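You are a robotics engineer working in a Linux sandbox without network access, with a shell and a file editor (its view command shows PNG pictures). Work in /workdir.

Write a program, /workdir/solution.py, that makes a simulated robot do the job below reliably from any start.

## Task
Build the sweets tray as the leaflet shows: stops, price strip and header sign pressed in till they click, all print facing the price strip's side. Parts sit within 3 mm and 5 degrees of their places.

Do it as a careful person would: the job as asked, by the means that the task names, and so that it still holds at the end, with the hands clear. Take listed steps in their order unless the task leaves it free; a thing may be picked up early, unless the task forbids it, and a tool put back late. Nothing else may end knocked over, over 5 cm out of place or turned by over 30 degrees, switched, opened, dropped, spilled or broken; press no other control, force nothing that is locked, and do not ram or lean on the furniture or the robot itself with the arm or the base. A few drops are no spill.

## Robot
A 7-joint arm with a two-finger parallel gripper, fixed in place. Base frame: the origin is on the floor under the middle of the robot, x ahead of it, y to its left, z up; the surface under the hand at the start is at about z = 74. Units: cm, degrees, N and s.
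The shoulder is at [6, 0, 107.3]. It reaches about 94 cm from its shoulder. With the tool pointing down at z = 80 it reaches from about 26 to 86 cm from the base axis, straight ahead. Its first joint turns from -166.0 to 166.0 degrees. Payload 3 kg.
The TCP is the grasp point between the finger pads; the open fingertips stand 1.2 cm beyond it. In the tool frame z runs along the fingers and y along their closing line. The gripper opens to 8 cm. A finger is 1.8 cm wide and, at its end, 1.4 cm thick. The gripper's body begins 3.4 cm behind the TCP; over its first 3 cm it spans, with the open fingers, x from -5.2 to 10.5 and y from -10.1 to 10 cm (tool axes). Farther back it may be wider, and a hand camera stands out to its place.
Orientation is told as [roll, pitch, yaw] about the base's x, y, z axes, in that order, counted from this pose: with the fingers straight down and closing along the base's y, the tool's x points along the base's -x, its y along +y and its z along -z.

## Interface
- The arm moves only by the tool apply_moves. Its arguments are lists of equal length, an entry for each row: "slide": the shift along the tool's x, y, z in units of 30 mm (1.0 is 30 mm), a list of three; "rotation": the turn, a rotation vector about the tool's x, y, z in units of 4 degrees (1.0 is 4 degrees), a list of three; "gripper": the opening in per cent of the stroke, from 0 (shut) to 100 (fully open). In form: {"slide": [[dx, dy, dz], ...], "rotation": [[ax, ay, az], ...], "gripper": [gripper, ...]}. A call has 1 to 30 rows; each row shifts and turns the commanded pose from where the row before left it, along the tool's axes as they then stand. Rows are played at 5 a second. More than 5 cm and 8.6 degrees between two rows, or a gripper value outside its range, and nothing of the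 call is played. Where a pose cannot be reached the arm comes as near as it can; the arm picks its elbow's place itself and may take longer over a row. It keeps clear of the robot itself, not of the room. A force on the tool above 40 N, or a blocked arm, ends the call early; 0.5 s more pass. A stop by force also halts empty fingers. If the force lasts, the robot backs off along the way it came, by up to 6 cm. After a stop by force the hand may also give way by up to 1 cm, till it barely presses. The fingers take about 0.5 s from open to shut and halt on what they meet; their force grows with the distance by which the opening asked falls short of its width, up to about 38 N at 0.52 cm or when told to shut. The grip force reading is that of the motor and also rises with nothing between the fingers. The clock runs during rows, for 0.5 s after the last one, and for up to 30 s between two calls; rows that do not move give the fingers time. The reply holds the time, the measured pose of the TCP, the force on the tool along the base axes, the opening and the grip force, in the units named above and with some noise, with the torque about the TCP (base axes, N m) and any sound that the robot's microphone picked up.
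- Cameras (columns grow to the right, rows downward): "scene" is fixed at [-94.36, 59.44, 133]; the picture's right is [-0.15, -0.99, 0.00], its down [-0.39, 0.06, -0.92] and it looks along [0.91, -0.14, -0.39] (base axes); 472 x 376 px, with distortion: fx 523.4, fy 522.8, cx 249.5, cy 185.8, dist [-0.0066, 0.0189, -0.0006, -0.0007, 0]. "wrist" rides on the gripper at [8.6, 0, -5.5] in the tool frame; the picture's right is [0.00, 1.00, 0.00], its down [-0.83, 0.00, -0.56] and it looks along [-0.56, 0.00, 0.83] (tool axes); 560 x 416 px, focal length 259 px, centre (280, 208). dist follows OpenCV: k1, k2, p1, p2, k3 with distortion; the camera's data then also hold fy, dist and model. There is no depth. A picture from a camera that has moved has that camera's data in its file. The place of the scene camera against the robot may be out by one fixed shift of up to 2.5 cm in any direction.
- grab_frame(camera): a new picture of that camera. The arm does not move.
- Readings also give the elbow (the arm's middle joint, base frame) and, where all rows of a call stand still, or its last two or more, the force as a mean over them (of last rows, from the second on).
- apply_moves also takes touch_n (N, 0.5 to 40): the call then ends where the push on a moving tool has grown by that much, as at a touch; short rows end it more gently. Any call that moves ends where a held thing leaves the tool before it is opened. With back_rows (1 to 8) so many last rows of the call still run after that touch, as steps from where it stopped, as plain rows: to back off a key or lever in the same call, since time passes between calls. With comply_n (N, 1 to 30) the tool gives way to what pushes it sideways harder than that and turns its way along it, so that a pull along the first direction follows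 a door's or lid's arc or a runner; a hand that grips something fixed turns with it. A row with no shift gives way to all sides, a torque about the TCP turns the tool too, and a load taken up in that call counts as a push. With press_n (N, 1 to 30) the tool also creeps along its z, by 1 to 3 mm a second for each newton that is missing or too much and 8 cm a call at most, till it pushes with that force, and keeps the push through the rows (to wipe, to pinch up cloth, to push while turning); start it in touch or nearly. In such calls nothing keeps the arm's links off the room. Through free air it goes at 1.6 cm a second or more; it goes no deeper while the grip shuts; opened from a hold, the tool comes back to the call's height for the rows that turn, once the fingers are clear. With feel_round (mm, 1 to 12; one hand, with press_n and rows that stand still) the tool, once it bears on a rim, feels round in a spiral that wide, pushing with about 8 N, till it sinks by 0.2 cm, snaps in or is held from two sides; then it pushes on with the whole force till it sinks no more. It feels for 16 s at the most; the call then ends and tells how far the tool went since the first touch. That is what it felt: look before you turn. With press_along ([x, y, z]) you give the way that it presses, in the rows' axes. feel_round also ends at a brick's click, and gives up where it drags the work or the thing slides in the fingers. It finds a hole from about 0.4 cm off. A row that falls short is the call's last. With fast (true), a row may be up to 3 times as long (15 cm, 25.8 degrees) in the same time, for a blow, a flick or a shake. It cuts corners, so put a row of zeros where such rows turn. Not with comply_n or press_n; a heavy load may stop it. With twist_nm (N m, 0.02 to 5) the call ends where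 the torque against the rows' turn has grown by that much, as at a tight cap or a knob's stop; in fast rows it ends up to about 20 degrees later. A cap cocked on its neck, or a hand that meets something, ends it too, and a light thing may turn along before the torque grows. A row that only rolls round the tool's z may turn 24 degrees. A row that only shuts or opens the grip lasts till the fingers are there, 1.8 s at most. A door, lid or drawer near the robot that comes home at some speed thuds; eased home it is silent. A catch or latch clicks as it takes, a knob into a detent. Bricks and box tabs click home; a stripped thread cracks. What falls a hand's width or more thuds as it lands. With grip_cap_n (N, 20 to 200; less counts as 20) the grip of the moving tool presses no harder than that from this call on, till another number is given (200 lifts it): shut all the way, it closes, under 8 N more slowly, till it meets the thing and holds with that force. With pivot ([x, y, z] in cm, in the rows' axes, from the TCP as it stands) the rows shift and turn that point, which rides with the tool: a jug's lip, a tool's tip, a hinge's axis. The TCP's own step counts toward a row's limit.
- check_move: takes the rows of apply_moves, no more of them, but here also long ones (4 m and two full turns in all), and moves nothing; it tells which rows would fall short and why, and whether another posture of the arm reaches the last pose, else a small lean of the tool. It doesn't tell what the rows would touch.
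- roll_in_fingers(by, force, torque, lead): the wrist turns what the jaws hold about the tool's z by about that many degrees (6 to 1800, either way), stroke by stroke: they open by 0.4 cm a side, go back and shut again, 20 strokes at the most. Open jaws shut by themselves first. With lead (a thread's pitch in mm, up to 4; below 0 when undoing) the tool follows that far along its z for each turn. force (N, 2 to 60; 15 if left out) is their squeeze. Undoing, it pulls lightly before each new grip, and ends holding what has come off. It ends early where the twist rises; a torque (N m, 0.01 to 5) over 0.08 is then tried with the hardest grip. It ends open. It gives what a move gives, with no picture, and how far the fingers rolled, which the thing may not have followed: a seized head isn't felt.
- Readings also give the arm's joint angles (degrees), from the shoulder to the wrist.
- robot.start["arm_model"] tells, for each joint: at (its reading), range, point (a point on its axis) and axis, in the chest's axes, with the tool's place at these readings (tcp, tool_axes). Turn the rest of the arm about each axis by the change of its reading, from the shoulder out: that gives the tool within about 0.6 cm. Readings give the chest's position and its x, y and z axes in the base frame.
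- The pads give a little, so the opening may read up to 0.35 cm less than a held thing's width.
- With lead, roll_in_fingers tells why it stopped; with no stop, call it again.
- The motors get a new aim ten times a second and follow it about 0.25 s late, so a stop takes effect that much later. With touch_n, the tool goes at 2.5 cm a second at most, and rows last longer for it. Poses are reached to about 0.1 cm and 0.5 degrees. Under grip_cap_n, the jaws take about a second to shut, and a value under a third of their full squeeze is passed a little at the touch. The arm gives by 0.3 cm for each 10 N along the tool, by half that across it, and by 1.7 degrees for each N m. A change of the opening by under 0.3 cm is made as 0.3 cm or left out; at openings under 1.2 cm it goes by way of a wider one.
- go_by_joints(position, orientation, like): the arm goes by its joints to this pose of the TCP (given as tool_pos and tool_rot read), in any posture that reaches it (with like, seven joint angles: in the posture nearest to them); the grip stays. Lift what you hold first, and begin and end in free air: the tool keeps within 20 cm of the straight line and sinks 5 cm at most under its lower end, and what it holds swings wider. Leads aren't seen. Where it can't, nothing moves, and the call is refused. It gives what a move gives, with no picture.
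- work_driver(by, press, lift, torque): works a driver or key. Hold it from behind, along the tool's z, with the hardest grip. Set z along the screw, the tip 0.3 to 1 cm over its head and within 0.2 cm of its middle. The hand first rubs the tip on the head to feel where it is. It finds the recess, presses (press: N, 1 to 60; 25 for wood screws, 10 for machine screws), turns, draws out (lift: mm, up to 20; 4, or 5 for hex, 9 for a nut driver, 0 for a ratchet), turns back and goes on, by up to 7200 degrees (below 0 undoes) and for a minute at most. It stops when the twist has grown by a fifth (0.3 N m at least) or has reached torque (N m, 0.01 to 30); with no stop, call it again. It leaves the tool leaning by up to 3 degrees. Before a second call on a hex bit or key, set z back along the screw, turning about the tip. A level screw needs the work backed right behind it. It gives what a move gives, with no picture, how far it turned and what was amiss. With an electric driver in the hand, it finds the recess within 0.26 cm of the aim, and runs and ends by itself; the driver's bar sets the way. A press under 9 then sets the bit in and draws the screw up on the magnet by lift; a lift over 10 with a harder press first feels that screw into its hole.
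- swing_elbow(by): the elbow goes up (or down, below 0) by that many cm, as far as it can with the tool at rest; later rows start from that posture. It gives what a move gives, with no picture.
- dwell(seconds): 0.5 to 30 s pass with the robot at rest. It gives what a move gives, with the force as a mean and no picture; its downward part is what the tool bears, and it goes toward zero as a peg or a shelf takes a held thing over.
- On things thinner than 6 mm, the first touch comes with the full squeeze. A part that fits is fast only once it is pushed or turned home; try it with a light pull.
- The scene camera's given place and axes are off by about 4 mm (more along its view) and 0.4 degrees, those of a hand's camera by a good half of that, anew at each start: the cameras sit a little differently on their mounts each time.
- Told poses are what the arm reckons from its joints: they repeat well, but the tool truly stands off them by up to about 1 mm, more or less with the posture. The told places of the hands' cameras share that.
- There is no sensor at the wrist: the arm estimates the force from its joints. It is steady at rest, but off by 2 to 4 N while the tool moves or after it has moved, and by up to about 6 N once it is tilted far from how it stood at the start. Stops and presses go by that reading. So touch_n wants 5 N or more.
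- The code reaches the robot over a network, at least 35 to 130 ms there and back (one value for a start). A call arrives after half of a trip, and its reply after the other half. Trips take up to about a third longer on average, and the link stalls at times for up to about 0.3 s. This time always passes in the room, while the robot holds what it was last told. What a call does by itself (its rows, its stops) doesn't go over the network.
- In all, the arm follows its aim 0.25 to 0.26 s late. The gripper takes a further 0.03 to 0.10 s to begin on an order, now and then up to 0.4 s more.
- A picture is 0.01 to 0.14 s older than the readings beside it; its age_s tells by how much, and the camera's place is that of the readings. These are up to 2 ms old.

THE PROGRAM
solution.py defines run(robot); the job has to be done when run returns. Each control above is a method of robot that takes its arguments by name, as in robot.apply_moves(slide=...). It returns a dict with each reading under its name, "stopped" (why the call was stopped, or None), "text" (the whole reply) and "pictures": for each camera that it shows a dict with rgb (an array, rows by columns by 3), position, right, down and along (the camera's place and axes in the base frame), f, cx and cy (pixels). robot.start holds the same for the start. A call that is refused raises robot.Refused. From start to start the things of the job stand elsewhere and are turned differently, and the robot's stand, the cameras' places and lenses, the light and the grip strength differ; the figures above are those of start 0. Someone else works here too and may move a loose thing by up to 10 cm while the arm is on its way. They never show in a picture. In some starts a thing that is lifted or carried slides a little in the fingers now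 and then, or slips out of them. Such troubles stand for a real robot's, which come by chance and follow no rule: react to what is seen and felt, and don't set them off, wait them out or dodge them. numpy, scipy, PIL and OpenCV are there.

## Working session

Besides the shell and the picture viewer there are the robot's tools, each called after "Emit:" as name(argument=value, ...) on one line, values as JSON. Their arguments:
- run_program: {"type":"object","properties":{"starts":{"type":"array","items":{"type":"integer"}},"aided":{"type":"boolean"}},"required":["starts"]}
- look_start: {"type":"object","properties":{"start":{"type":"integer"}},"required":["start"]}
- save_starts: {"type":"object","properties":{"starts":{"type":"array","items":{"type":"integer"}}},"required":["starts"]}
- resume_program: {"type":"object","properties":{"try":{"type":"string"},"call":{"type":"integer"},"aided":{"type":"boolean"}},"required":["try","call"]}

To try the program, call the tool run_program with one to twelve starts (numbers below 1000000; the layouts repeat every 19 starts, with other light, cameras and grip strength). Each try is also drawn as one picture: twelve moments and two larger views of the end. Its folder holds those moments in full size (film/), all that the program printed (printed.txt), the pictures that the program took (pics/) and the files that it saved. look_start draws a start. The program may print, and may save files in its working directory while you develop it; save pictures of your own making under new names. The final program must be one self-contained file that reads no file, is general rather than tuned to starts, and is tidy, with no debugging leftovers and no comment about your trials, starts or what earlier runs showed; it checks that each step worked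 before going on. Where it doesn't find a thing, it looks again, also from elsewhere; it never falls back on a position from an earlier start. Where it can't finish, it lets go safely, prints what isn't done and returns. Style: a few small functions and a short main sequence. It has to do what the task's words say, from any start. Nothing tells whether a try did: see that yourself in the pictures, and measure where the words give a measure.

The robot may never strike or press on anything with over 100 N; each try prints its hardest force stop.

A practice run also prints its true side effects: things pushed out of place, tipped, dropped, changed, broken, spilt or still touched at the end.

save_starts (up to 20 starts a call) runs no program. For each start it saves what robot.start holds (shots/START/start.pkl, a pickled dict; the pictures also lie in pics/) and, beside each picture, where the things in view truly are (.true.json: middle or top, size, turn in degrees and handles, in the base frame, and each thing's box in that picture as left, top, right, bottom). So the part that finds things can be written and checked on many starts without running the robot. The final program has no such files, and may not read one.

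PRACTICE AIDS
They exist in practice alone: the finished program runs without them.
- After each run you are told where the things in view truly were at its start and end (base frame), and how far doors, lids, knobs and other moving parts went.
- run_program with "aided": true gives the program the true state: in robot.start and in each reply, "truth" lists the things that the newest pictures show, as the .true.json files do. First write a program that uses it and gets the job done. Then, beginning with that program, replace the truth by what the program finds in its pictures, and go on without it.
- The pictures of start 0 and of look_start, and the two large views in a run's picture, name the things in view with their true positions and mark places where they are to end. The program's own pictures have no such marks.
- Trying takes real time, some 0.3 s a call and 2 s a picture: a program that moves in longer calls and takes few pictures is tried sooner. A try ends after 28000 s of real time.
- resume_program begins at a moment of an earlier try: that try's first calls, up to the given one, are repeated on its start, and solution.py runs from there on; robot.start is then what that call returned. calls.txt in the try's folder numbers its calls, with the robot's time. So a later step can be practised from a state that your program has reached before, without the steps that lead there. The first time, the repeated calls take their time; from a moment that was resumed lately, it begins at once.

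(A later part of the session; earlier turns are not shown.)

View /workdir/v/a.png

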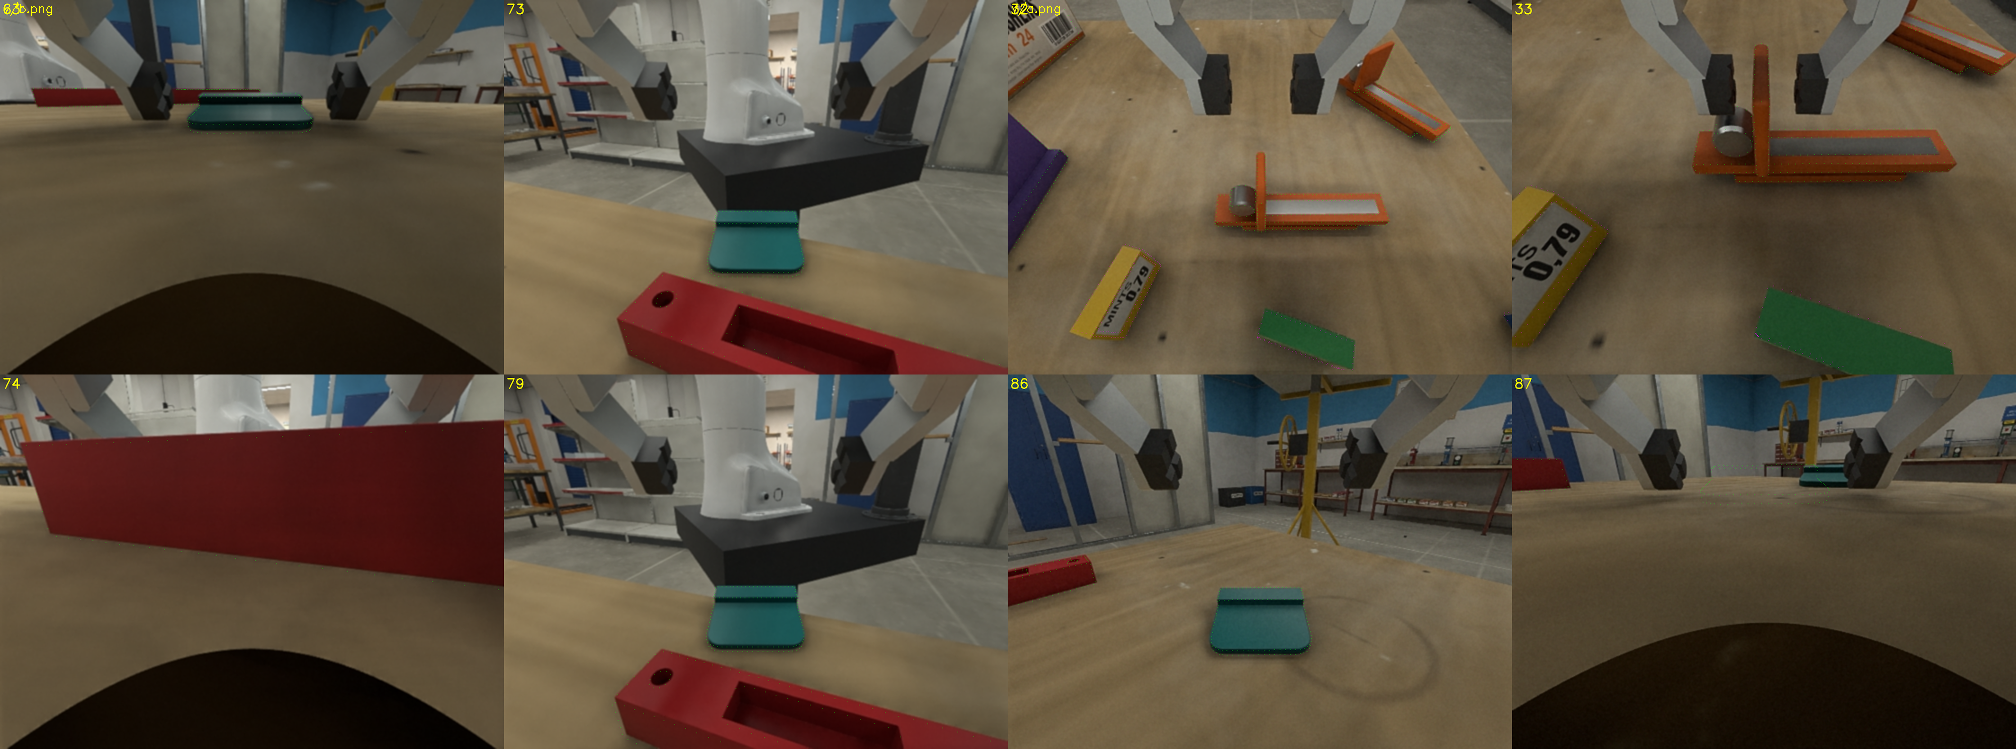

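```bash
cd /workdir && ls && wc -l src/*.py && cat src/a_geom.py src/b_view.py
```

```text
build.py
crop.py
dbg.py
det.pkl
dev_probe.py
dev_survey.py
dv.py
f.sh
fit.pkl
fit0.py
fit1.py
fitlc.py
geo0.py
hooks.py
lay.py
lib0.py
mont.py
old
ov.py
pics
rect.py
runs
shots
sol.py
solution.py
src
start0
tdet.py
tfind.py
tplan.py
track.txt
truthfit.pkl
v
x_settle.py
  239 src/a_geom.py
  150 src/b_view.py
  160 src/b_wfind.py
  151 src/c_arm.py
  144 src/d_plan.py
  160 src/e_bench.py
  197 src/f_skills.py
 1201 total
"""Builds the sweets tray: finds each part with the hand camera, plans a grip and sets it in.

Lengths are in cm and angles in degrees. A pose is a 4 x 4 matrix. A part's own frame has its
origin under its middle, z up and, once it is on the tray, -y towards the price strip.
"""
import functools
import itertools

import cv2
import numpy as np
from scipy.spatial import ConvexHull
from scipy.spatial.transform import Rotation

TABLE = 74.0
X, Y, Z = np.eye(3)


class Trouble(Exception):
    """A step did not work."""


# ---------------------------------------------------------------- poses and convex solids

def shift(*offset):
    pose = np.eye(4)
    pose[:3, 3] = np.hstack(offset)
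    return pose


def turn(axis, degrees=1.0):
    pose = np.eye(4)
    pose[:3, :3] = Rotation.from_rotvec(np.multiply(axis, degrees), degrees=True).as_matrix()
    return pose


def inv(pose):
    return np.linalg.inv(pose)


def apply(pose, points):
    return points @ pose[:3, :3].T + pose[:3, 3]


def unit(vectors):
    return vectors / (np.linalg.norm(vectors, axis=-1, keepdims=True) + 1e-12)


def rotvec(poses):
    return Rotation.from_matrix(poses[..., :3, :3]).as_rotvec(degrees=True)


def apart(a, b):
    """Distance and angle between two poses."""
    return np.linalg.norm(a[:3, 3] - b[:3, 3]), np.linalg.norm(rotvec(inv(a) @ b))


def box(xs, ys, zs):
    return np.array(list(itertools.product(xs, ys, zs)), float)


def block(width, depth, z0, z1, x=0.0, y=0.0):
    return box((x - width / 2, x + width / 2), (y - depth / 2, y + depth / 2), (z0, z1))


def foot(width, depth, z0, z1, chamfer=0.22):
    """A block whose lower edges are chamfered."""
    return np.r_[block(width, depth, z0 + chamfer, z1),
                 block(width - 2 * chamfer, depth - 2 * chamfer, z0, z0)[::2]]


def panel(width, thickness, z0, z1, radius):
    """An upright plate with rounded top corners."""
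    arc = [(width / 2 - radius * (1 - np.cos(a)), z1 - radius * (1 - np.sin(a)))
           for a in np.radians([0, 30, 60, 90])]
    return np.array([[side * x, face * thickness / 2, z] for x, z in arc + [(width / 2, z0)]
                     for side in (-1, 1) for face in (-1, 1)])


def disc(radius, x, y, z, corners=10):
    angle = np.arange(corners) * 2 * np.pi / corners
    return np.c_[x + radius * np.cos(angle), y + radius * np.sin(angle), np.full(corners, z)]


def planes_of(corners):
    planes = ConvexHull(corners).equations
    return planes[np.unique(planes.round(4) + 0.0, axis=0, return_index=True)[1]]


def outside(planes, points):
    """How far each point lies outside a convex solid (below zero: inside)."""
    return (points @ planes[:, :3].T + planes[:, 3]).max(-1)


def edges_of(corners, planes):
    """The edges of a convex solid, each with its ends and the normals of its two faces."""
    on = np.abs(corners @ planes[:, :3].T + planes[:, 3]) < 1e-5
    for i, j in itertools.combinations(range(len(planes)), 2):
        shared = corners[on[:, i] & on[:, j]]
        if len(shared) > 1:
            along = shared @ np.cross(planes[i, :3], planes[j, :3])
            yield shared[along.argmin()], shared[along.argmax()], planes[i, :3], planes[j, :3]


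def spread(a, b, step):
    count = max(1, round(np.linalg.norm(b - a) / step))
    return a + (b - a) * ((np.arange(count) + 0.5) / count)[:, None]


def skin_of(corners, step):
    """Points all over a convex solid's faces, and their normals."""
    hull, random = ConvexHull(corners), np.random.default_rng(0)
    triangles = corners[hull.simplices]
    areas = np.linalg.norm(np.cross(*(triangles[:, 1:] - triangles[:, :1]).swapaxes(0, 1)), axis=1) / 2
    count = int(areas.sum() / step ** 2) + 1
    which = np.searchsorted(areas.cumsum(), (np.arange(count) + 0.5) / count * areas.sum())
    weights = random.dirichlet([1, 1, 1], count)
    return np.einsum("nk,nkd->nd", weights, triangles[which]), hull.equations[which, :3]


class Shape:
    """A union of convex solids, with outlines (corners, normal) of holes and prints on its faces."""

    def __init__(self, solids, outlines=(), step=0.35):
        self.solids, self.corners = solids, np.concatenate(solids)
        self.planes = [planes_of(solid) for solid in solids]
        self.low, self.high = self.corners.min(0), self.corners.max(0)
        self.middle, self.radius = (self.low + self.high) / 2, np.linalg.norm(self.high - self.low) / 2
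        lines = [edge for solid, planes in zip(solids, self.planes) for edge in edges_of(solid, planes)]
        lines += [(a, b, normal, normal) for corners, normal in outlines
                  for a, b in zip(corners, np.roll(corners, 1, 0))]
        self.edges = self.bare_edges(np.array([(point, unit(b - a), m, n) for a, b, m, n in lines
                                               for point in spread(a, b, step)]))
        skin, normals = map(np.concatenate, zip(*[skin_of(solid, step * 1.3) for solid in solids]))
        bare = self.distance(skin + 0.02 * normals) > 0
        self.skin, self.normals = skin[bare], normals[bare]
        self.cloud = np.r_[self.corners, self.edges[:, 0], self.skin[::3]]
        self.printed = np.zeros(len(self.skin), bool)
        for corners, _ in outlines:
            self.printed |= ((self.skin > corners.min(0) - 0.01) & (self.skin < corners.max(0) + 0.01)).all(1)

    def bare_edges(self, edges):
        """Leaves out the edge samples along which two solids join flush."""
        point, _, m, n = edges.swapaxes(0, 1)
        cosine = (m * n).sum(1, keepdims=True)
        probes = (0.02 * m - 0.03 * (n - cosine * m), 0.02 * n - 0.03 * (m - cosine * n), 0.02 * (m + n))
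        return edges[np.all([self.distance(point + probe) > 1e-6 for probe in probes], 0)]

    def distance(self, points):
        return np.min([outside(planes, points) for planes in self.planes], 0)

    def rests(self):
        """The poses in which it can stand or lie on z = 0, upright first."""
        hulls = [ConvexHull(solid) for solid in self.solids]
        centre = np.average([hull.points.mean(0) for hull in hulls], 0, [hull.volume for hull in hulls])
        planes, poses = planes_of(self.corners), []
        for plane in planes[np.argsort(planes[:, 2])]:
            pose = np.eye(4)
            pose[:3, :3] = Rotation.align_vectors([-Z], [plane[:3]])[0].as_matrix()
            pose = shift(0, 0, -plane[3]) @ pose
            corners, above = apply(pose, self.corners), apply(pose, centre)
            stand = ConvexHull(corners[corners[:, 2] < 1e-3, :2]).equations
            if -(stand @ np.r_[above[:2], 1]).max() > 0.11 * above[2]:
                poses.append(shift(-apply(pose, self.middle)[:2], 0) @ pose)
        return poses

    def hides(self, eye, points):
        """Which of the points this shape hides from the eye, all in its own frame."""
        rays = points - eye
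        reach = np.clip(rays @ (self.middle - eye) / (rays * rays).sum(1), 0, 1)
        near = np.linalg.norm(eye + rays * reach[:, None] - self.middle, axis=1) < self.radius
        hidden = np.zeros(len(points), bool)
        for planes in self.planes if near.any() else ():
            slope = planes[:, :3] @ rays[near].T + 1e-12
            cut = -(planes[:, :3] @ eye + planes[:, 3])[:, None] / slope
            hidden[near] |= np.where(slope < 0, cut, 0).max(0) < np.where(slope > 0, cut, 1).min(0).clip(None, 1)
        return hidden


# ---------------------------------------------------------------- the parts

LANES, WALLS, DECK = (-7.0, 0.0, 7.0), (-10.5, -3.5, 3.5, 10.5), 1.78
PIN_X, STRIP_Y, WIDE_Y, NARROW_Y, LANE_Y, STOP_Y, HEADER_Y = 11.9, -9.6, -6.15, 5.9, 0.4, -7.15, 9.1


def toothed(ys, floor, top, gaps):
    """A length of rail with gaps (middle, width) cut across it."""
    xs = sorted([-12.8, 12.8] + [x + side * width / 2 for x, width in gaps for side in (-1, 1)])
    return [box((-12.8, 12.8), ys, (0, floor))] + [box(xs[i:i + 2], ys, (floor, top))
                                                   for i in range(0, len(xs), 2)]


def notched(y0, y1):
    return toothed((y0, y1), 0.72, 1.58, [(x, 2.5) for x in LANES] + [(x, 0.7) for x in WALLS])


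def slotted(y0, y1, y, width, floor, top):
    walls = [box((-12.8, 12.8), ys, (0, top)) for ys in ((y0, y - 0.65), (y + 0.65, y1))]
    return walls + toothed((y - 0.65, y + 0.65), floor, top, [(x, width) for x in LANES])


def holes(y, top):
    return [(disc(0.35, x, y, z), normal) for x in (-PIN_X, PIN_X) for z, normal in ((top, Z), (0, -Z))]


def label(width, y, z0, z1):
    return [(box((-width / 2, width / 2), [y], (z0, z1))[[0, 1, 3, 2]], -Y)]


def base_shape():
    socket = [block(13.0, 0.45, DECK, DECK + 1.2, 0, HEADER_Y + y) for y in (-1.475, 1.475)]
    socket += [block(0.45, 2.5, DECK, DECK + 1.2, x, HEADER_Y) for x in (-6.275, 6.275)]
    pins = [np.concatenate([disc(r, x, y, DECK + z, 8) for r, z in ((0.3, 0), (0.3, 1.0), (0.13, 1.3))])
            for x in (-PIN_X, PIN_X) for y in (STRIP_Y, WIDE_Y + 1.05, NARROW_Y)]
    return Shape([block(26.94, 21.94, 0.33, DECK - 0.02)] + socket + pins, step=0.5)


def pusher_shape():
    coil = np.concatenate([disc(0.9, 4.36, 2.7, x, 12)[:, [2, 0, 1]] for x in (-0.8, 0.8)])
    band = box((-0.62, 0.62), (-5.82, 2.7), [1.7])[[0, 1, 3, 2]]
    return Shape([foot(2.2, 8.9, 0, 0.87, 0.11), foot(2.4, 12.8, 0.87, 1.7, 0.15),
                  block(3.94, 0.52, 1.7, 5.76, 0, 3.0), coil], [(band, Z)])


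SHAPES = {
    "base": base_shape(),
    "wide rail": Shape(notched(0.05, 2.05) + slotted(-2.05, 0.05, -1.0, 5.1, 0.5, 1.58), holes(1.05, 1.58)),
    "narrow rail": Shape(notched(-1.0, 1.0), holes(0, 1.58)),
    "pusher": pusher_shape(),
    "divider": Shape([foot(2.0, 8.9, 0, 0.8), foot(0.6, 12.8, 0.8, 1.8, 0.2),
                      panel(12.8, 0.3, 1.8, 6.18, 1.1)[:, [1, 0, 2]]]),
    "stop": Shape([foot(5.0, 1.2, 0, 1.4), panel(5.0, 0.33, 1.4, 4.6, 0.76)], step=0.25),
    "strip": Shape(slotted(-1.1, 1.1, 0, 4.7, 0.6, 1.78), holes(0, 1.78)),
    "tag": Shape([foot(4.6, 1.2, 0, 3.6)], label(4.14, -0.6, 0.95, 3.46), step=0.25),
    "header": Shape([foot(12, 2.4, 0, 1.4), block(11.95, 0.42, 1.4, 10.47)], label(11.25, -0.21, 5.85, 10.12)),
    "leaflet": Shape([apply(turn(X, -29), block(42.4, 0.3, 0.2, 32.4))], step=1.0),
    "carton": Shape([block(20, 14, 0, 9.7, 0, 7)], label(19.6, 0, 7.0, 9.5), step=0.8),
}


# ---------------------------------------------------------------- pictures

FINGER = Shape([np.r_[box((-1.0, 1.0), (0.0, 1.5), (-0.6, 1.3)), box((-1.2, 1.2), (0.0, 2.8), (-2.0, -3.6))]])


class Thing:
    """A part on the table, in the hand or on the tray."""

    def __init__(self, name, pose):
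        self.name, self.kind, self.pose = name, "tag" if name.endswith("tag") else name, pose
        self.shape = SHAPES[self.kind]

    @property
    def middle(self):
        return apply(self.pose, self.shape.middle)


class View:
    """A picture of the hand camera. mount corrects the camera's told place; wood is the tint of the table."""

    mount, wood = np.eye(4), None

    def __init__(self, picture, tool, opening):
        self.image = cv2.GaussianBlur(picture["rgb"].astype(np.float32), (0, 0), 0.6)
        self.focal, self.centre = picture["f"], np.array([picture["cx"], picture["cy"]]) - 0.5
        self.told = shift(picture["position"])
        self.told[:3, :3] = Rotation.from_matrix(np.c_[picture["right"], picture["down"], picture["along"]]).as_matrix()
        self.hand = [(FINGER, tool @ turn(Z, angle) @ shift(0, opening / 2, 0)) for angle in (0, 180)]

    @property
    def pose(self):
        return self.told @ self.mount

    def paints(self):
        return sort_paints(self.image, self.wood)

    def project(self, points):
        local = apply(inv(self.pose), points)
        return local[..., :2] / np.maximum(local[..., 2:], 1e-3) * self.focal + self.centre

    def frames(self, pixels, border=4):
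        return ((pixels > border) & (pixels < np.array(self.image.shape[1::-1]) - 1 - border)).all(-1)

    def sees(self, points, things):
        """Which points lie in the picture, hidden neither by a finger nor by one of the things."""
        seen = self.frames(self.project(points))
        for shape, pose in self.hand + [(t.shape, t.pose) for t in things]:
            if seen.any():
                back = inv(pose)
                seen[seen] = ~shape.hides(apply(back, self.pose[:3, 3]), apply(back, points[seen]))
        return seen

    def covered(self, things, hand=False):
        """A mask of what these things, and perhaps the hand, cover in the picture."""
        mask = np.zeros(self.image.shape[:2], np.uint8)
        for shape, pose in [(t.shape, t.pose) for t in things] + self.hand * hand:
            for solid in shape.solids:
                points = apply(pose, solid)
                depth = apply(inv(self.pose), points)[:, 2:] - 1
                front = depth[:, 0] > 0
                if front.any():
                    a, b, da, db = points[front, None], points[~front], depth[front, None], depth[~front]
                    points = np.r_[points[front], (a + (b - a) * da / (da - db)).reshape(-1, 3)]
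                    cv2.fillConvexPoly(mask, cv2.convexHull(self.project(points).round().astype(np.int32)), 1)
        return cv2.dilate(mask, np.ones((3, 3))) > 0

    def edges(self, thing, scene):
        """Indices of the thing's edge samples that show as lines."""
        point, _, m, n = thing.shape.edges.swapaxes(0, 1)
        ray = apply(inv(thing.pose), self.pose[:3, 3]) - point
        front = np.array([(ray * m).sum(1), (ray * n).sum(1)]) > 0
        cosine = (m * n).sum(1)
        index = np.flatnonzero((front[0] != front[1]) | (front[0] & ((cosine < 0.3) | (cosine > 0.999))))
        return index[self.sees(apply(thing.pose, (point + 0.02 * (m + n))[index]), {thing, *scene})]

    def faces(self, thing, scene):
        """The points of the thing's skin that show, and their indices."""
        skin, normals = thing.shape.skin, thing.shape.normals
        facing = (unit(apply(inv(thing.pose), self.pose[:3, 3]) - skin) * normals).sum(1) > 0.2
        points = apply(thing.pose, (skin + 0.02 * normals)[facing])
        seen = self.sees(points, {thing, *scene})
        return points[seen], np.flatnonzero(facing)[seen]

    def measure(self, thing, index, reach):
        """Looks across edge samples for the nearest line, within reach cm.

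        Gives the points, how each moves across its edge in the picture, how far off the line is, and its contrast.
        """
        points, along = apply(thing.pose, thing.shape.edges[index, 0]), thing.shape.edges[index, 1] @ thing.pose[:3, :3].T
        pixels = self.project(points)
        tangent = unit(self.project(points + 0.01 * along) - pixels)
        across = tangent[:, ::-1] * [-1, 1]
        slope = np.stack([((self.project(points + 0.01 * axis) - pixels) * across).sum(1) for axis in (X, Y, Z)], 1) * 100
        window = np.clip(reach * np.linalg.norm(slope, axis=1, keepdims=True), 1.5, 14)
        steps = np.arange(-np.ceil(window.max()) - 1, np.ceil(window.max()) + 1.1, 0.5)
        profile = sum(sample(self.image, (pixels + k * tangent)[:, None] + steps[:, None] * across[:, None],
                             cv2.INTER_CUBIC) for k in (-1, 0, 1)) / 3
        contrast = np.linalg.norm(profile[:, 2:] - profile[:, :-2], axis=2) / np.sqrt(profile[:, 1:-1].mean(2).clip(0) / 100 + 0.2)
        before, here, after, steps = contrast[:, :-2], contrast[:, 1:-1], contrast[:, 2:], steps[2:-2]
        peaks = here * (here >= after) * (here > before) * (np.abs(steps) <= window)
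        best = np.arange(len(points)), (peaks.clip(None, 30) * np.exp(-1.4 * (steps / window) ** 2)).argmax(1)
        fine = (before - after)[best] / np.minimum((before - 2 * here + after)[best], -1e-6) / 4
        return points, slope, steps[best[1]] + fine.clip(-0.5, 0.5), peaks[best]


def sample(image, pixels, mode=cv2.INTER_LINEAR):
    return cv2.remap(image, pixels.astype(np.float32), None, mode, borderMode=cv2.BORDER_REPLICATE)


# How far a thing may give in a fit: along x, y, z (cm) and about them (degrees).
ON_TABLE = (1, 1, 0.01, 0.05, 0.05, 30)
IN_HAND = (0.3, 0.02, 0.3, 0.3, 5, 0.3)
FREE = (0.5, 0.5, 0.5, 10, 10, 10)
ON_MOUNT = (0.5, 0.5, 0.5, 1, 1, 1)


def body(things, give=ON_TABLE, frame=None):
    """Things that move as one in a fit, the frame in which they do, and how far they may."""
    return things, shift(things[0].middle) if frame is None else frame, give


def align(bodies, views, scene, reaches, calibrate=False):
    """Moves the bodies (and, to calibrate, the camera on its mount) till their edges lie on the pictures' lines."""
    gives = np.array([give for _, _, give in bodies] + [ON_MOUNT if calibrate else [1e-6] * 6])
    prior = np.diag(np.c_[gives[:, :3], np.radians(gives[:, 3:])].ravel() ** -2)
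    moved = np.zeros(gives.size)
    for count, reach in enumerate(reaches):
        if count % 3 == 0:
            shown = [(k, thing, view, view.edges(thing, scene))
                     for k, (things, _, _) in enumerate(bodies) for thing in things for view in views]
        normal, pull = prior.copy(), -prior @ moved
        for k, thing, view, index in shown:
            if len(index) > 3:
                points, slope, offset, contrast = view.measure(thing, index, reach)
                rows = np.hstack([sign * motion @ frame[:3, :3] for sign, frame in ((1, bodies[k][1]), (-1, view.pose))
                                  for motion in (slope, np.cross(points - frame[:3, 3], slope))])
                scale = np.maximum(0.6, 0.5 * reach * np.linalg.norm(slope, axis=1))
                weights = (contrast / 15).clip(0, 1) ** 2 / (1 + (offset / scale) ** 2) / 4
                columns = np.r_[6 * k:6 * k + 6, -6:0]
                normal[np.ix_(columns, columns)] += (rows.T * weights) @ rows
                pull[columns] += (rows.T * weights) @ offset
        step = np.linalg.solve(normal, pull)
        moved += step
        changes = [shift(change[:3]) @ turn(np.degrees(change[3:])) for change in step.reshape(-1, 6)]
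        for (things, frame, _), change in zip(bodies, changes):
            for thing in things:
                thing.pose = frame @ change @ inv(frame) @ thing.pose
        View.mount = View.mount @ changes[-1]
```

```bash
cd /workdir && cat src/b_wfind.py src/c_arm.py
```

```text
# ---------------------------------------------------------------- finding things

# Hues as (log red/green, log blue/green) against the table top, and the brightness bands of the greys.
HUES = [("wood", 0, 0), ("plain", -0.12, 0.22), ("blue", -0.35, 0.58), ("teal", -0.65, 0.27),
        ("green", -0.45, -0.14), ("green", -0.8, -0.28), ("yellow", 0.05, -0.5), ("yellow", 0.08, -1.2),
        ("orange", 0.32, -0.06), ("orange", 0.5, -0.45), ("orange", 0.68, -0.9), ("red", 0.7, 0.25),
        ("red", 1.2, 0.3), ("purple", 0.12, 0.8)]
GREYS = {"white": (-0.3, 9), "grey": (-1.1, 0.2), "black": (-9, -0.35)}
PAINTS = {"base": "white", "leaflet": "white", "header": "purple", "strip": "red", "narrow rail": "black",
          "wide rail": "grey", "pusher": "orange", "carton": "orange", "stop": "teal", "yellow tag": "yellow",
          "green tag": "green", "blue tag": "blue", "divider": "white"}
COUNTS = {"pusher": 3, "stop": 3, "divider": 4}
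# Where a thing shows its paint, if not all over.
PATCHES = {"leaflet": Shape([block(42, 2, 0, 0.5, 0, 1.3)], step=0.8), "carton": Shape([block(20, 0.4, 7, 9.5)])}
CELL, CORNER, GRID = 0.5, np.array([-30.0, -90.0]), (300, 400)


def tints(image):
    logs = np.log(image.clip(0) + 8)
    return np.stack([logs[..., 0] - logs[..., 1], logs[..., 2] - logs[..., 1], logs.mean(-1)], -1)


def table_tint(views):
    """The tint of the wooden top, against which all colours are judged."""
    pixels, tint = np.concatenate([tints(view.image[::4, ::4]).reshape(-1, 3) for view in views]), [0.17, -0.3]
    for _ in range(4):
        tint = np.median(pixels[np.linalg.norm(pixels[:, :2] - tint[:2], axis=1) < 0.1], 0)
    return tint


def sort_paints(image, wood):
    """A mask of the picture for each paint."""
    red, blue, light = np.moveaxis(tints(image) - wood, -1, 0)
    nearest = np.argmin([(red - a) ** 2 + (blue - b) ** 2 for _, a, b in HUES], 0)
    masks = {name: np.isin(nearest, [k for k, hue in enumerate(HUES) if hue[0] == name]) for name, _, _ in HUES}
    masks.update({name: masks["plain"] & (light > low) & (light < high) for name, (low, high) in GREYS.items()})
    masks["black"] |= masks["wood"] & (light < -0.9)
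    return masks


def votes(views, paint, known, heights):
    """For each cell over the table, the share of the pictures in which it lies before that paint."""
    tally = np.zeros((len(heights), *GRID, 2), np.float32)
    for view in views:
        taken = view.covered([t for t in known if paint in GREYS or PAINTS[t.name] == paint], hand=True)
        hit = view.paints[paint] & ~taken
        counts = np.dstack([hit, hit | ~(taken | view.covered(known))]).astype(np.float32)
        lens = np.c_[[view.focal, 0, 0], [0, view.focal, 0], np.r_[view.centre, 1]] @ inv(view.pose)[:3]
        for layer, height in zip(tally, heights):
            plane = np.array([[0, CELL, CORNER[0]], [CELL, 0, CORNER[1]], [0, 0, TABLE + height], [0, 0, 1]])
            layer += cv2.warpPerspective(counts, lens @ plane, GRID[::-1], flags=cv2.INTER_LINEAR | cv2.WARP_INVERSE_MAP)
    return tally[..., 0] / (tally[..., 1] + 0.4)


def table_top(views):
    """A mask of the cells that lie on the table."""
    wood = cv2.morphologyEx((votes(views, "wood", [], [0])[0] > 0.55).astype(np.uint8), cv2.MORPH_OPEN, np.ones((7, 7)))
    outlines = [c for c in cv2.findContours(wood, cv2.RETR_EXTERNAL, cv2.CHAIN_APPROX_SIMPLE)[0] if cv2.contourArea(c) > 600]
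    return cv2.fillConvexPoly(np.zeros(GRID, np.uint8), cv2.convexHull(np.concatenate(outlines)), 1) > 0


def stencil(shape, rest):
    """Points of a resting shape that should show its paint, points round it that should not, and their weights.

    The points round it lie below the table: they are looked up in a last layer, the least vote of each column.
    """
    random = np.random.default_rng(0)
    point, _, m, n = shape.edges.swapaxes(0, 1)
    inner = np.r_[point - 0.2 * unit(m + n), (shape.skin - 0.15 * shape.normals)[~shape.printed][::4]]
    inner = random.choice(apply(rest, inner[shape.distance(inner) < 0]), 160)
    wide = (apply(rest, shape.corners)[:, None] * [1, 1, 0] + disc(1.0, 0, 0, -CELL, 8)).reshape(-1, 3)
    ring = wide[ConvexHull(wide[:, :2]).vertices]
    outer = np.concatenate([spread(a, b, 0.3) for a, b in zip(ring, np.roll(ring, 1, 0))])
    return np.r_[inner, random.choice(outer, 100)], np.repeat([1 / 160, -0.7 / 100], [160, 100])


def rate(volume, points, weights, cells, yaws):
    """How well the stencil matches at each yaw in each of the cells."""
    layer = np.floor(points[:, 2] / CELL).astype(int) % len(volume)
    scores = []
    for yaw in yaws:
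        x, y = (apply(turn(Z, yaw), points)[:, :2] / CELL).round().astype(int).T
        index = (cells @ [GRID[1], 1])[:, None] + (layer * GRID[0] + x) * GRID[1] + y
        scores.append(volume.take(index, mode="clip") @ weights)
    return np.array(scores)


def guesses(volume, shape, rest):
    """The likeliest places of a resting shape in the votes, as (score, pose), each up to four ways round."""
    points, weights = stencil(shape, rest)
    stride = 1 if shape.radius < 15 else 2
    cells = np.argwhere(cv2.dilate(volume[:-1].max(0), np.ones((3, 3)))[::stride, ::stride] > 0.4) * stride
    rough, found = rate(volume, points[::2], weights[::2], cells, range(0, 360, 9)).max(0), []
    for _ in range(4):
        if len(cells) and rough.max() > 0.2:
            best = cells[rough.argmax()]
            rough[np.linalg.norm(cells - best, axis=1) < 8] = 0
            near, yaws = best + box(range(-5, 6), range(-5, 6), [0])[:, :2].astype(int), np.arange(0, 360, 2)
            scores = rate(volume, points, weights, near, yaws)
            left = scores.max(1)
            while left.max() > 0.75 * scores.max() > 0:
                k = left.argmax()
                found.append((left[k], shift(CORNER + CELL * near[scores[k].argmax()], TABLE) @ turn(Z, yaws[k]) @ rest))
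                left[np.abs((yaws - yaws[k] + 180) % 360 - 180) < 70] = -1
    return found


def evidence(things, views, scene):
    """The shares of the things' faces and edges that the pictures bear out.

    The edges are judged for each of the first thing's axes apart, and the worst counts.
    """
    painted, lines = [np.zeros(0)], np.zeros((2, 3))
    for view, thing in itertools.product(views, things):
        index = view.edges(thing, scene)
        points, faces = view.faces(thing, scene)
        if len(index) > 3 and len(faces) > 3:
            column, row = view.project(points).round().astype(int).T
            painted.append(view.paints[PAINTS[thing.name]][row, column] != thing.shape.printed[faces])
            _, slope, offset, contrast = view.measure(thing, index, 0.25)
            slack = np.maximum(0.8, 0.08 * np.linalg.norm(slope, axis=1))
            match = (contrast / 10).clip(0, 1) * np.exp(-0.5 * (offset / slack) ** 2)
            lines += np.array([match, np.ones(len(match))]) @ (unit(slope) @ things[0].pose[:3, :3]) ** 2
    painted = np.concatenate(painted)
    return painted.sum() / (len(painted) + 1), ((lines[0] + lines[0].sum() / (lines[1].sum() + 1)) / (lines[1] + 1)).min()


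def stands_out(thing, views, scene):
    """The share of the pixels round the thing that are not of its paint."""
    rim = []
    for view in views:
        inner = cv2.dilate(view.covered([thing]).astype(np.uint8), np.ones((3, 3)))
        ring = (cv2.dilate(inner, np.ones((7, 7))) > inner) & ~view.covered(scene, hand=True)
        rim.append(~view.paints[PAINTS[thing.name]][ring])
    return np.concatenate(rim + [[False]]).mean()


def showing(thing, view, scene):
    """How well a picture shows the thing: the share of it in plain sight, less with distance."""
    return len(view.edges(thing, scene)) / len(thing.shape.edges) * 30 / max(20, np.linalg.norm(view.pose[:3, 3] - thing.middle))


def detect(name, views, known, area, rests):
    """Looks in an area for a thing of that name that is not among the known ones."""
    patch = PATCHES.get(name, Thing(name, None).shape)
    top = max(apply(rest, patch.corners)[:, 2].max() for rest in rests)
    volume = votes(views, PAINTS[name], known, np.arange(CELL / 2, top + 1, CELL))
    volume = np.concatenate([volume * area, volume.min(0, keepdims=True)])
    found = sorted((guess for rest in rests for guess in guesses(volume, patch, rest)), key=lambda guess: -guess[0])
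    best, best_score = None, 0
    for pose in [pose for score, pose in found[:24] if score > 0.75 * found[0][0]]:
        thing = Thing(name, pose)
        near = sorted(views, key=lambda view: -showing(thing, view, known))[:5]
        align([body([thing])], near, known, np.array([0.9, 0.7, 0.5, 0.4, 0.3, 0.2]) * (2 if name in PATCHES else 1))
        paint, edges = evidence([thing], near, known)
        score = paint + edges + stands_out(thing, near, known)
        if score > best_score and (name in PATCHES or paint > 0.55 and edges > 0.22):
            best, best_score = thing, score
    return best

# ---------------------------------------------------------------- the arm

DOWN = np.diag([-1.0, 1.0, -1.0, 1.0])
SHOULDER = np.array([6.0, 0.0, 0.0])
TOUCH = 7


def pose_from(place):
    """The tool's pose at (bearing, radius, height, lean, side lean, spin) round the shoulder."""
    bearing, radius, height, lean, side_lean, spin = place
    return (shift(SHOULDER) @ turn(Z, bearing) @ shift(radius, 0, height)
            @ turn([side_lean, -lean, 0]) @ turn(Z, spin) @ DOWN)


def place_from(poses):
    """The reverse of pose_from, with the spin in the range of the last joint."""
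    x, y, height = np.moveaxis(poses[..., :3, 3] - SHOULDER, -1, 0)
    bearing = np.arctan2(y, x)
    rest = Rotation.from_rotvec(-bearing[..., None] * Z) * Rotation.from_matrix((poses @ DOWN)[..., :3, :3])
    _, _, qz, qw = np.moveaxis(rest.as_quat(), -1, 0)
    spin = (np.degrees(2 * np.arctan2(qz, qw)) + 135) % 360 - 135
    swing = (rest * Rotation.from_rotvec(-spin[..., None] * Z, degrees=True)).as_rotvec(degrees=True)
    return np.stack([np.degrees(bearing), np.hypot(x, y), height, -swing[..., 1], swing[..., 0], spin], -1)


def line(a, b, step=1.0):
    """Poses along the straight way from a to b, without a."""
    distance, angle = apart(a, b)
    count = int(max(distance, angle / 2) / step) + 1
    return [shift((b - a)[:3, 3] * k / count) @ a @ turn(rotvec(inv(a) @ b), k / count)
            for k in range(1, count + 1)]


def sweep(a, b):
    """Poses along the way round the shoulder from a to b, without a."""
    start, end = place_from(a), place_from(b)
    change = np.abs(end - start)
    count = int(max(change[0] * 1.5 + change[1] + change[2], change[[0, 3, 4, 5]].sum() / 2) / 1.5) + 1
    return [pose_from(start + (end - start) * k / count) for k in range(1, count + 1)]


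class Joints:
    """The arm's kinematics, for many poses at once."""

    def __init__(self, start):
        model, chest = start["arm_model"], np.array(start["chest position"])
        self.zero, self.points = np.array(model["at"]), np.array(model["point"]) + chest
        self.axes, (self.low, self.high) = unit(np.array(model["axis"])), np.array(model["range"]).T
        self.tool = shift(model["tcp"] + chest)
        self.tool[:3, :3] = Rotation.from_matrix(np.array(model["tool_axes"]).T).as_matrix()

    def forward(self, angles):
        """The tool's poses, and a point on each joint's axis and its direction."""
        chain, points, axes = np.tile(np.eye(4), (len(angles), 1, 1)), [], []
        for point, axis, change in zip(self.points, self.axes, (angles - self.zero).T):
            points.append(chain[:, :3, :3] @ point + chain[:, :3, 3])
            axes.append(chain[:, :3, :3] @ axis)
            link = np.tile(np.eye(4), (len(angles), 1, 1))
            link[:, :3, :3] = Rotation.from_rotvec(change[:, None] * axis, degrees=True).as_matrix()
            link[:, :3, 3] = point - link[:, :3, :3] @ point
            chain = chain @ link
        return chain @ self.tool, np.stack(points, 1), np.stack(axes, 1)

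    def solve(self, poses):
        """Joint angles with the elbow up, and whether they reach the poses."""
        bearing, radius, _, _, _, spin = place_from(poses).T
        angles = np.tile([0.0, 20.0, 0.0, 110.0, 0.0, 45.0, 0.0], (len(poses), 1))
        angles[:, 0], angles[:, 3], angles[:, 6] = bearing, 190 - 1.6 * radius, -spin
        weights = np.array([1, 1, 0.3, 1, 1, 1, 1])
        for _ in range(16):
            tool, points, axes = self.forward(angles)
            error = np.c_[(poses - tool)[:, :3, 3] / 30, np.radians(rotvec(poses @ inv(tool)))]
            jacobian = np.concatenate([np.cross(axes, tool[:, None, :3, 3] - points) / 30, axes], 2) * weights[:, None]
            gram = jacobian.swapaxes(1, 2) @ jacobian + 1e-3 * np.eye(6)
            step = np.degrees(jacobian @ np.linalg.solve(gram, error[..., None]))[..., 0] * weights
            angles += step / np.maximum(1, np.abs(step).max(1, keepdims=True) / 25)
        return angles, np.abs(error).max(1) < 2e-3

    def slack(self, poses):
        """By how many degrees each pose stays clear of the joints' limits and of a flat wrist or elbow."""
        angles, reached = self.solve(np.array(poses))
        low = np.maximum(self.low + 3, [-999, -999, -999, 30, -120, 8, -999])
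        high = np.minimum(self.high - 3, [999, 999, 999, 999, 120, 999, 999])
        return np.where(reached, np.minimum(angles - low, high - angles).min(1), -99)


class Arm:
    """Plays tool poses as rows and keeps the newest readings."""

    def __init__(self, robot):
        self.robot, self.reading, self.opening, self.clicks = robot, robot.start, 8.0, 0

    @property
    def pose(self):
        pose = shift(self.reading["tool_pos"])
        pose[:3, :3] = Rotation.from_euler("xyz", self.reading["tool_rot"], degrees=True).as_matrix()
        return pose @ DOWN

    @property
    def width(self):
        return self.reading["width"]

    def play(self, poses, **options):
        """Runs through the poses, a row for each. Tells why it stopped early, if it did."""
        steps = [inv(a) @ b for a, b in zip([self.pose] + poses, poses)]
        for first in range(0, len(steps), 30):
            rows = steps[first:first + 30]
            self.reading = self.robot.apply_moves(
                slide=[(row[:3, 3] / 3).tolist() for row in rows],
                rotation=[(rotvec(row) / 4).tolist() for row in rows],
                gripper=[float(np.clip(self.opening / 8 * 100, 0, 100))] * len(rows), **options)
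            self.clicks += "click" in self.reading["text"]
            if self.reading["stopped"]:
                return self.reading["stopped"]
        return None

    def follow(self, poses, pace=4.0, **options):
        """Follows a close-set way at up to pace cm a row, with a soft start and end."""
        poses = [self.pose] + poses
        gaps = [apart(a, b) for a, b in zip(poses, poses[1:])]
        run = np.cumsum([0] + [max(distance / pace, angle / 7.5) + 1e-6 for distance, angle in gaps])
        speeds = np.minimum(1, 0.4 * np.arange(1, int(run[-1] + 3) + 1))
        marks = np.cumsum(np.minimum(speeds, speeds[::-1]))
        rows = []
        for index in np.interp(marks * run[-1] / marks[-1], run, np.arange(len(run))):
            k = min(int(index), len(poses) - 2)
            a, b, part = poses[k], poses[k + 1], index - k
            rows.append(shift((b - a)[:3, 3] * part) @ a @ turn(rotvec(inv(a) @ b), part))
        return self.play(rows + rows[-1:], **options)

    def go(self, goal, pace=2.0, **options):
        return self.follow(line(self.pose, goal), pace, **options)

    def lift(self, height, pace=2.0, **options):
        return self.go(shift(0, 0, height) @ self.pose, pace, **options)

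    def lower(self, goal, pace=0.5):
        """Gets exactly above the goal, then feels its way down. Tells whether it met something."""
        above = shift(0, 0, (self.pose - goal)[2, 3]) @ goal
        first = line(self.pose, above, 0.5)
        return bool(self.play(first + [above] + line(above, goal, pace) + [goal], touch_n=TOUCH))

    def grip(self, opening):
        self.opening = opening
        self.play([self.pose] * 3)

    def raise_elbow(self):
        """Undoes the sideways drift of the elbow."""
        if abs(self.reading["joint angles"][2]) > 15:
            self.reading = self.robot.swing_elbow(by=20)
```

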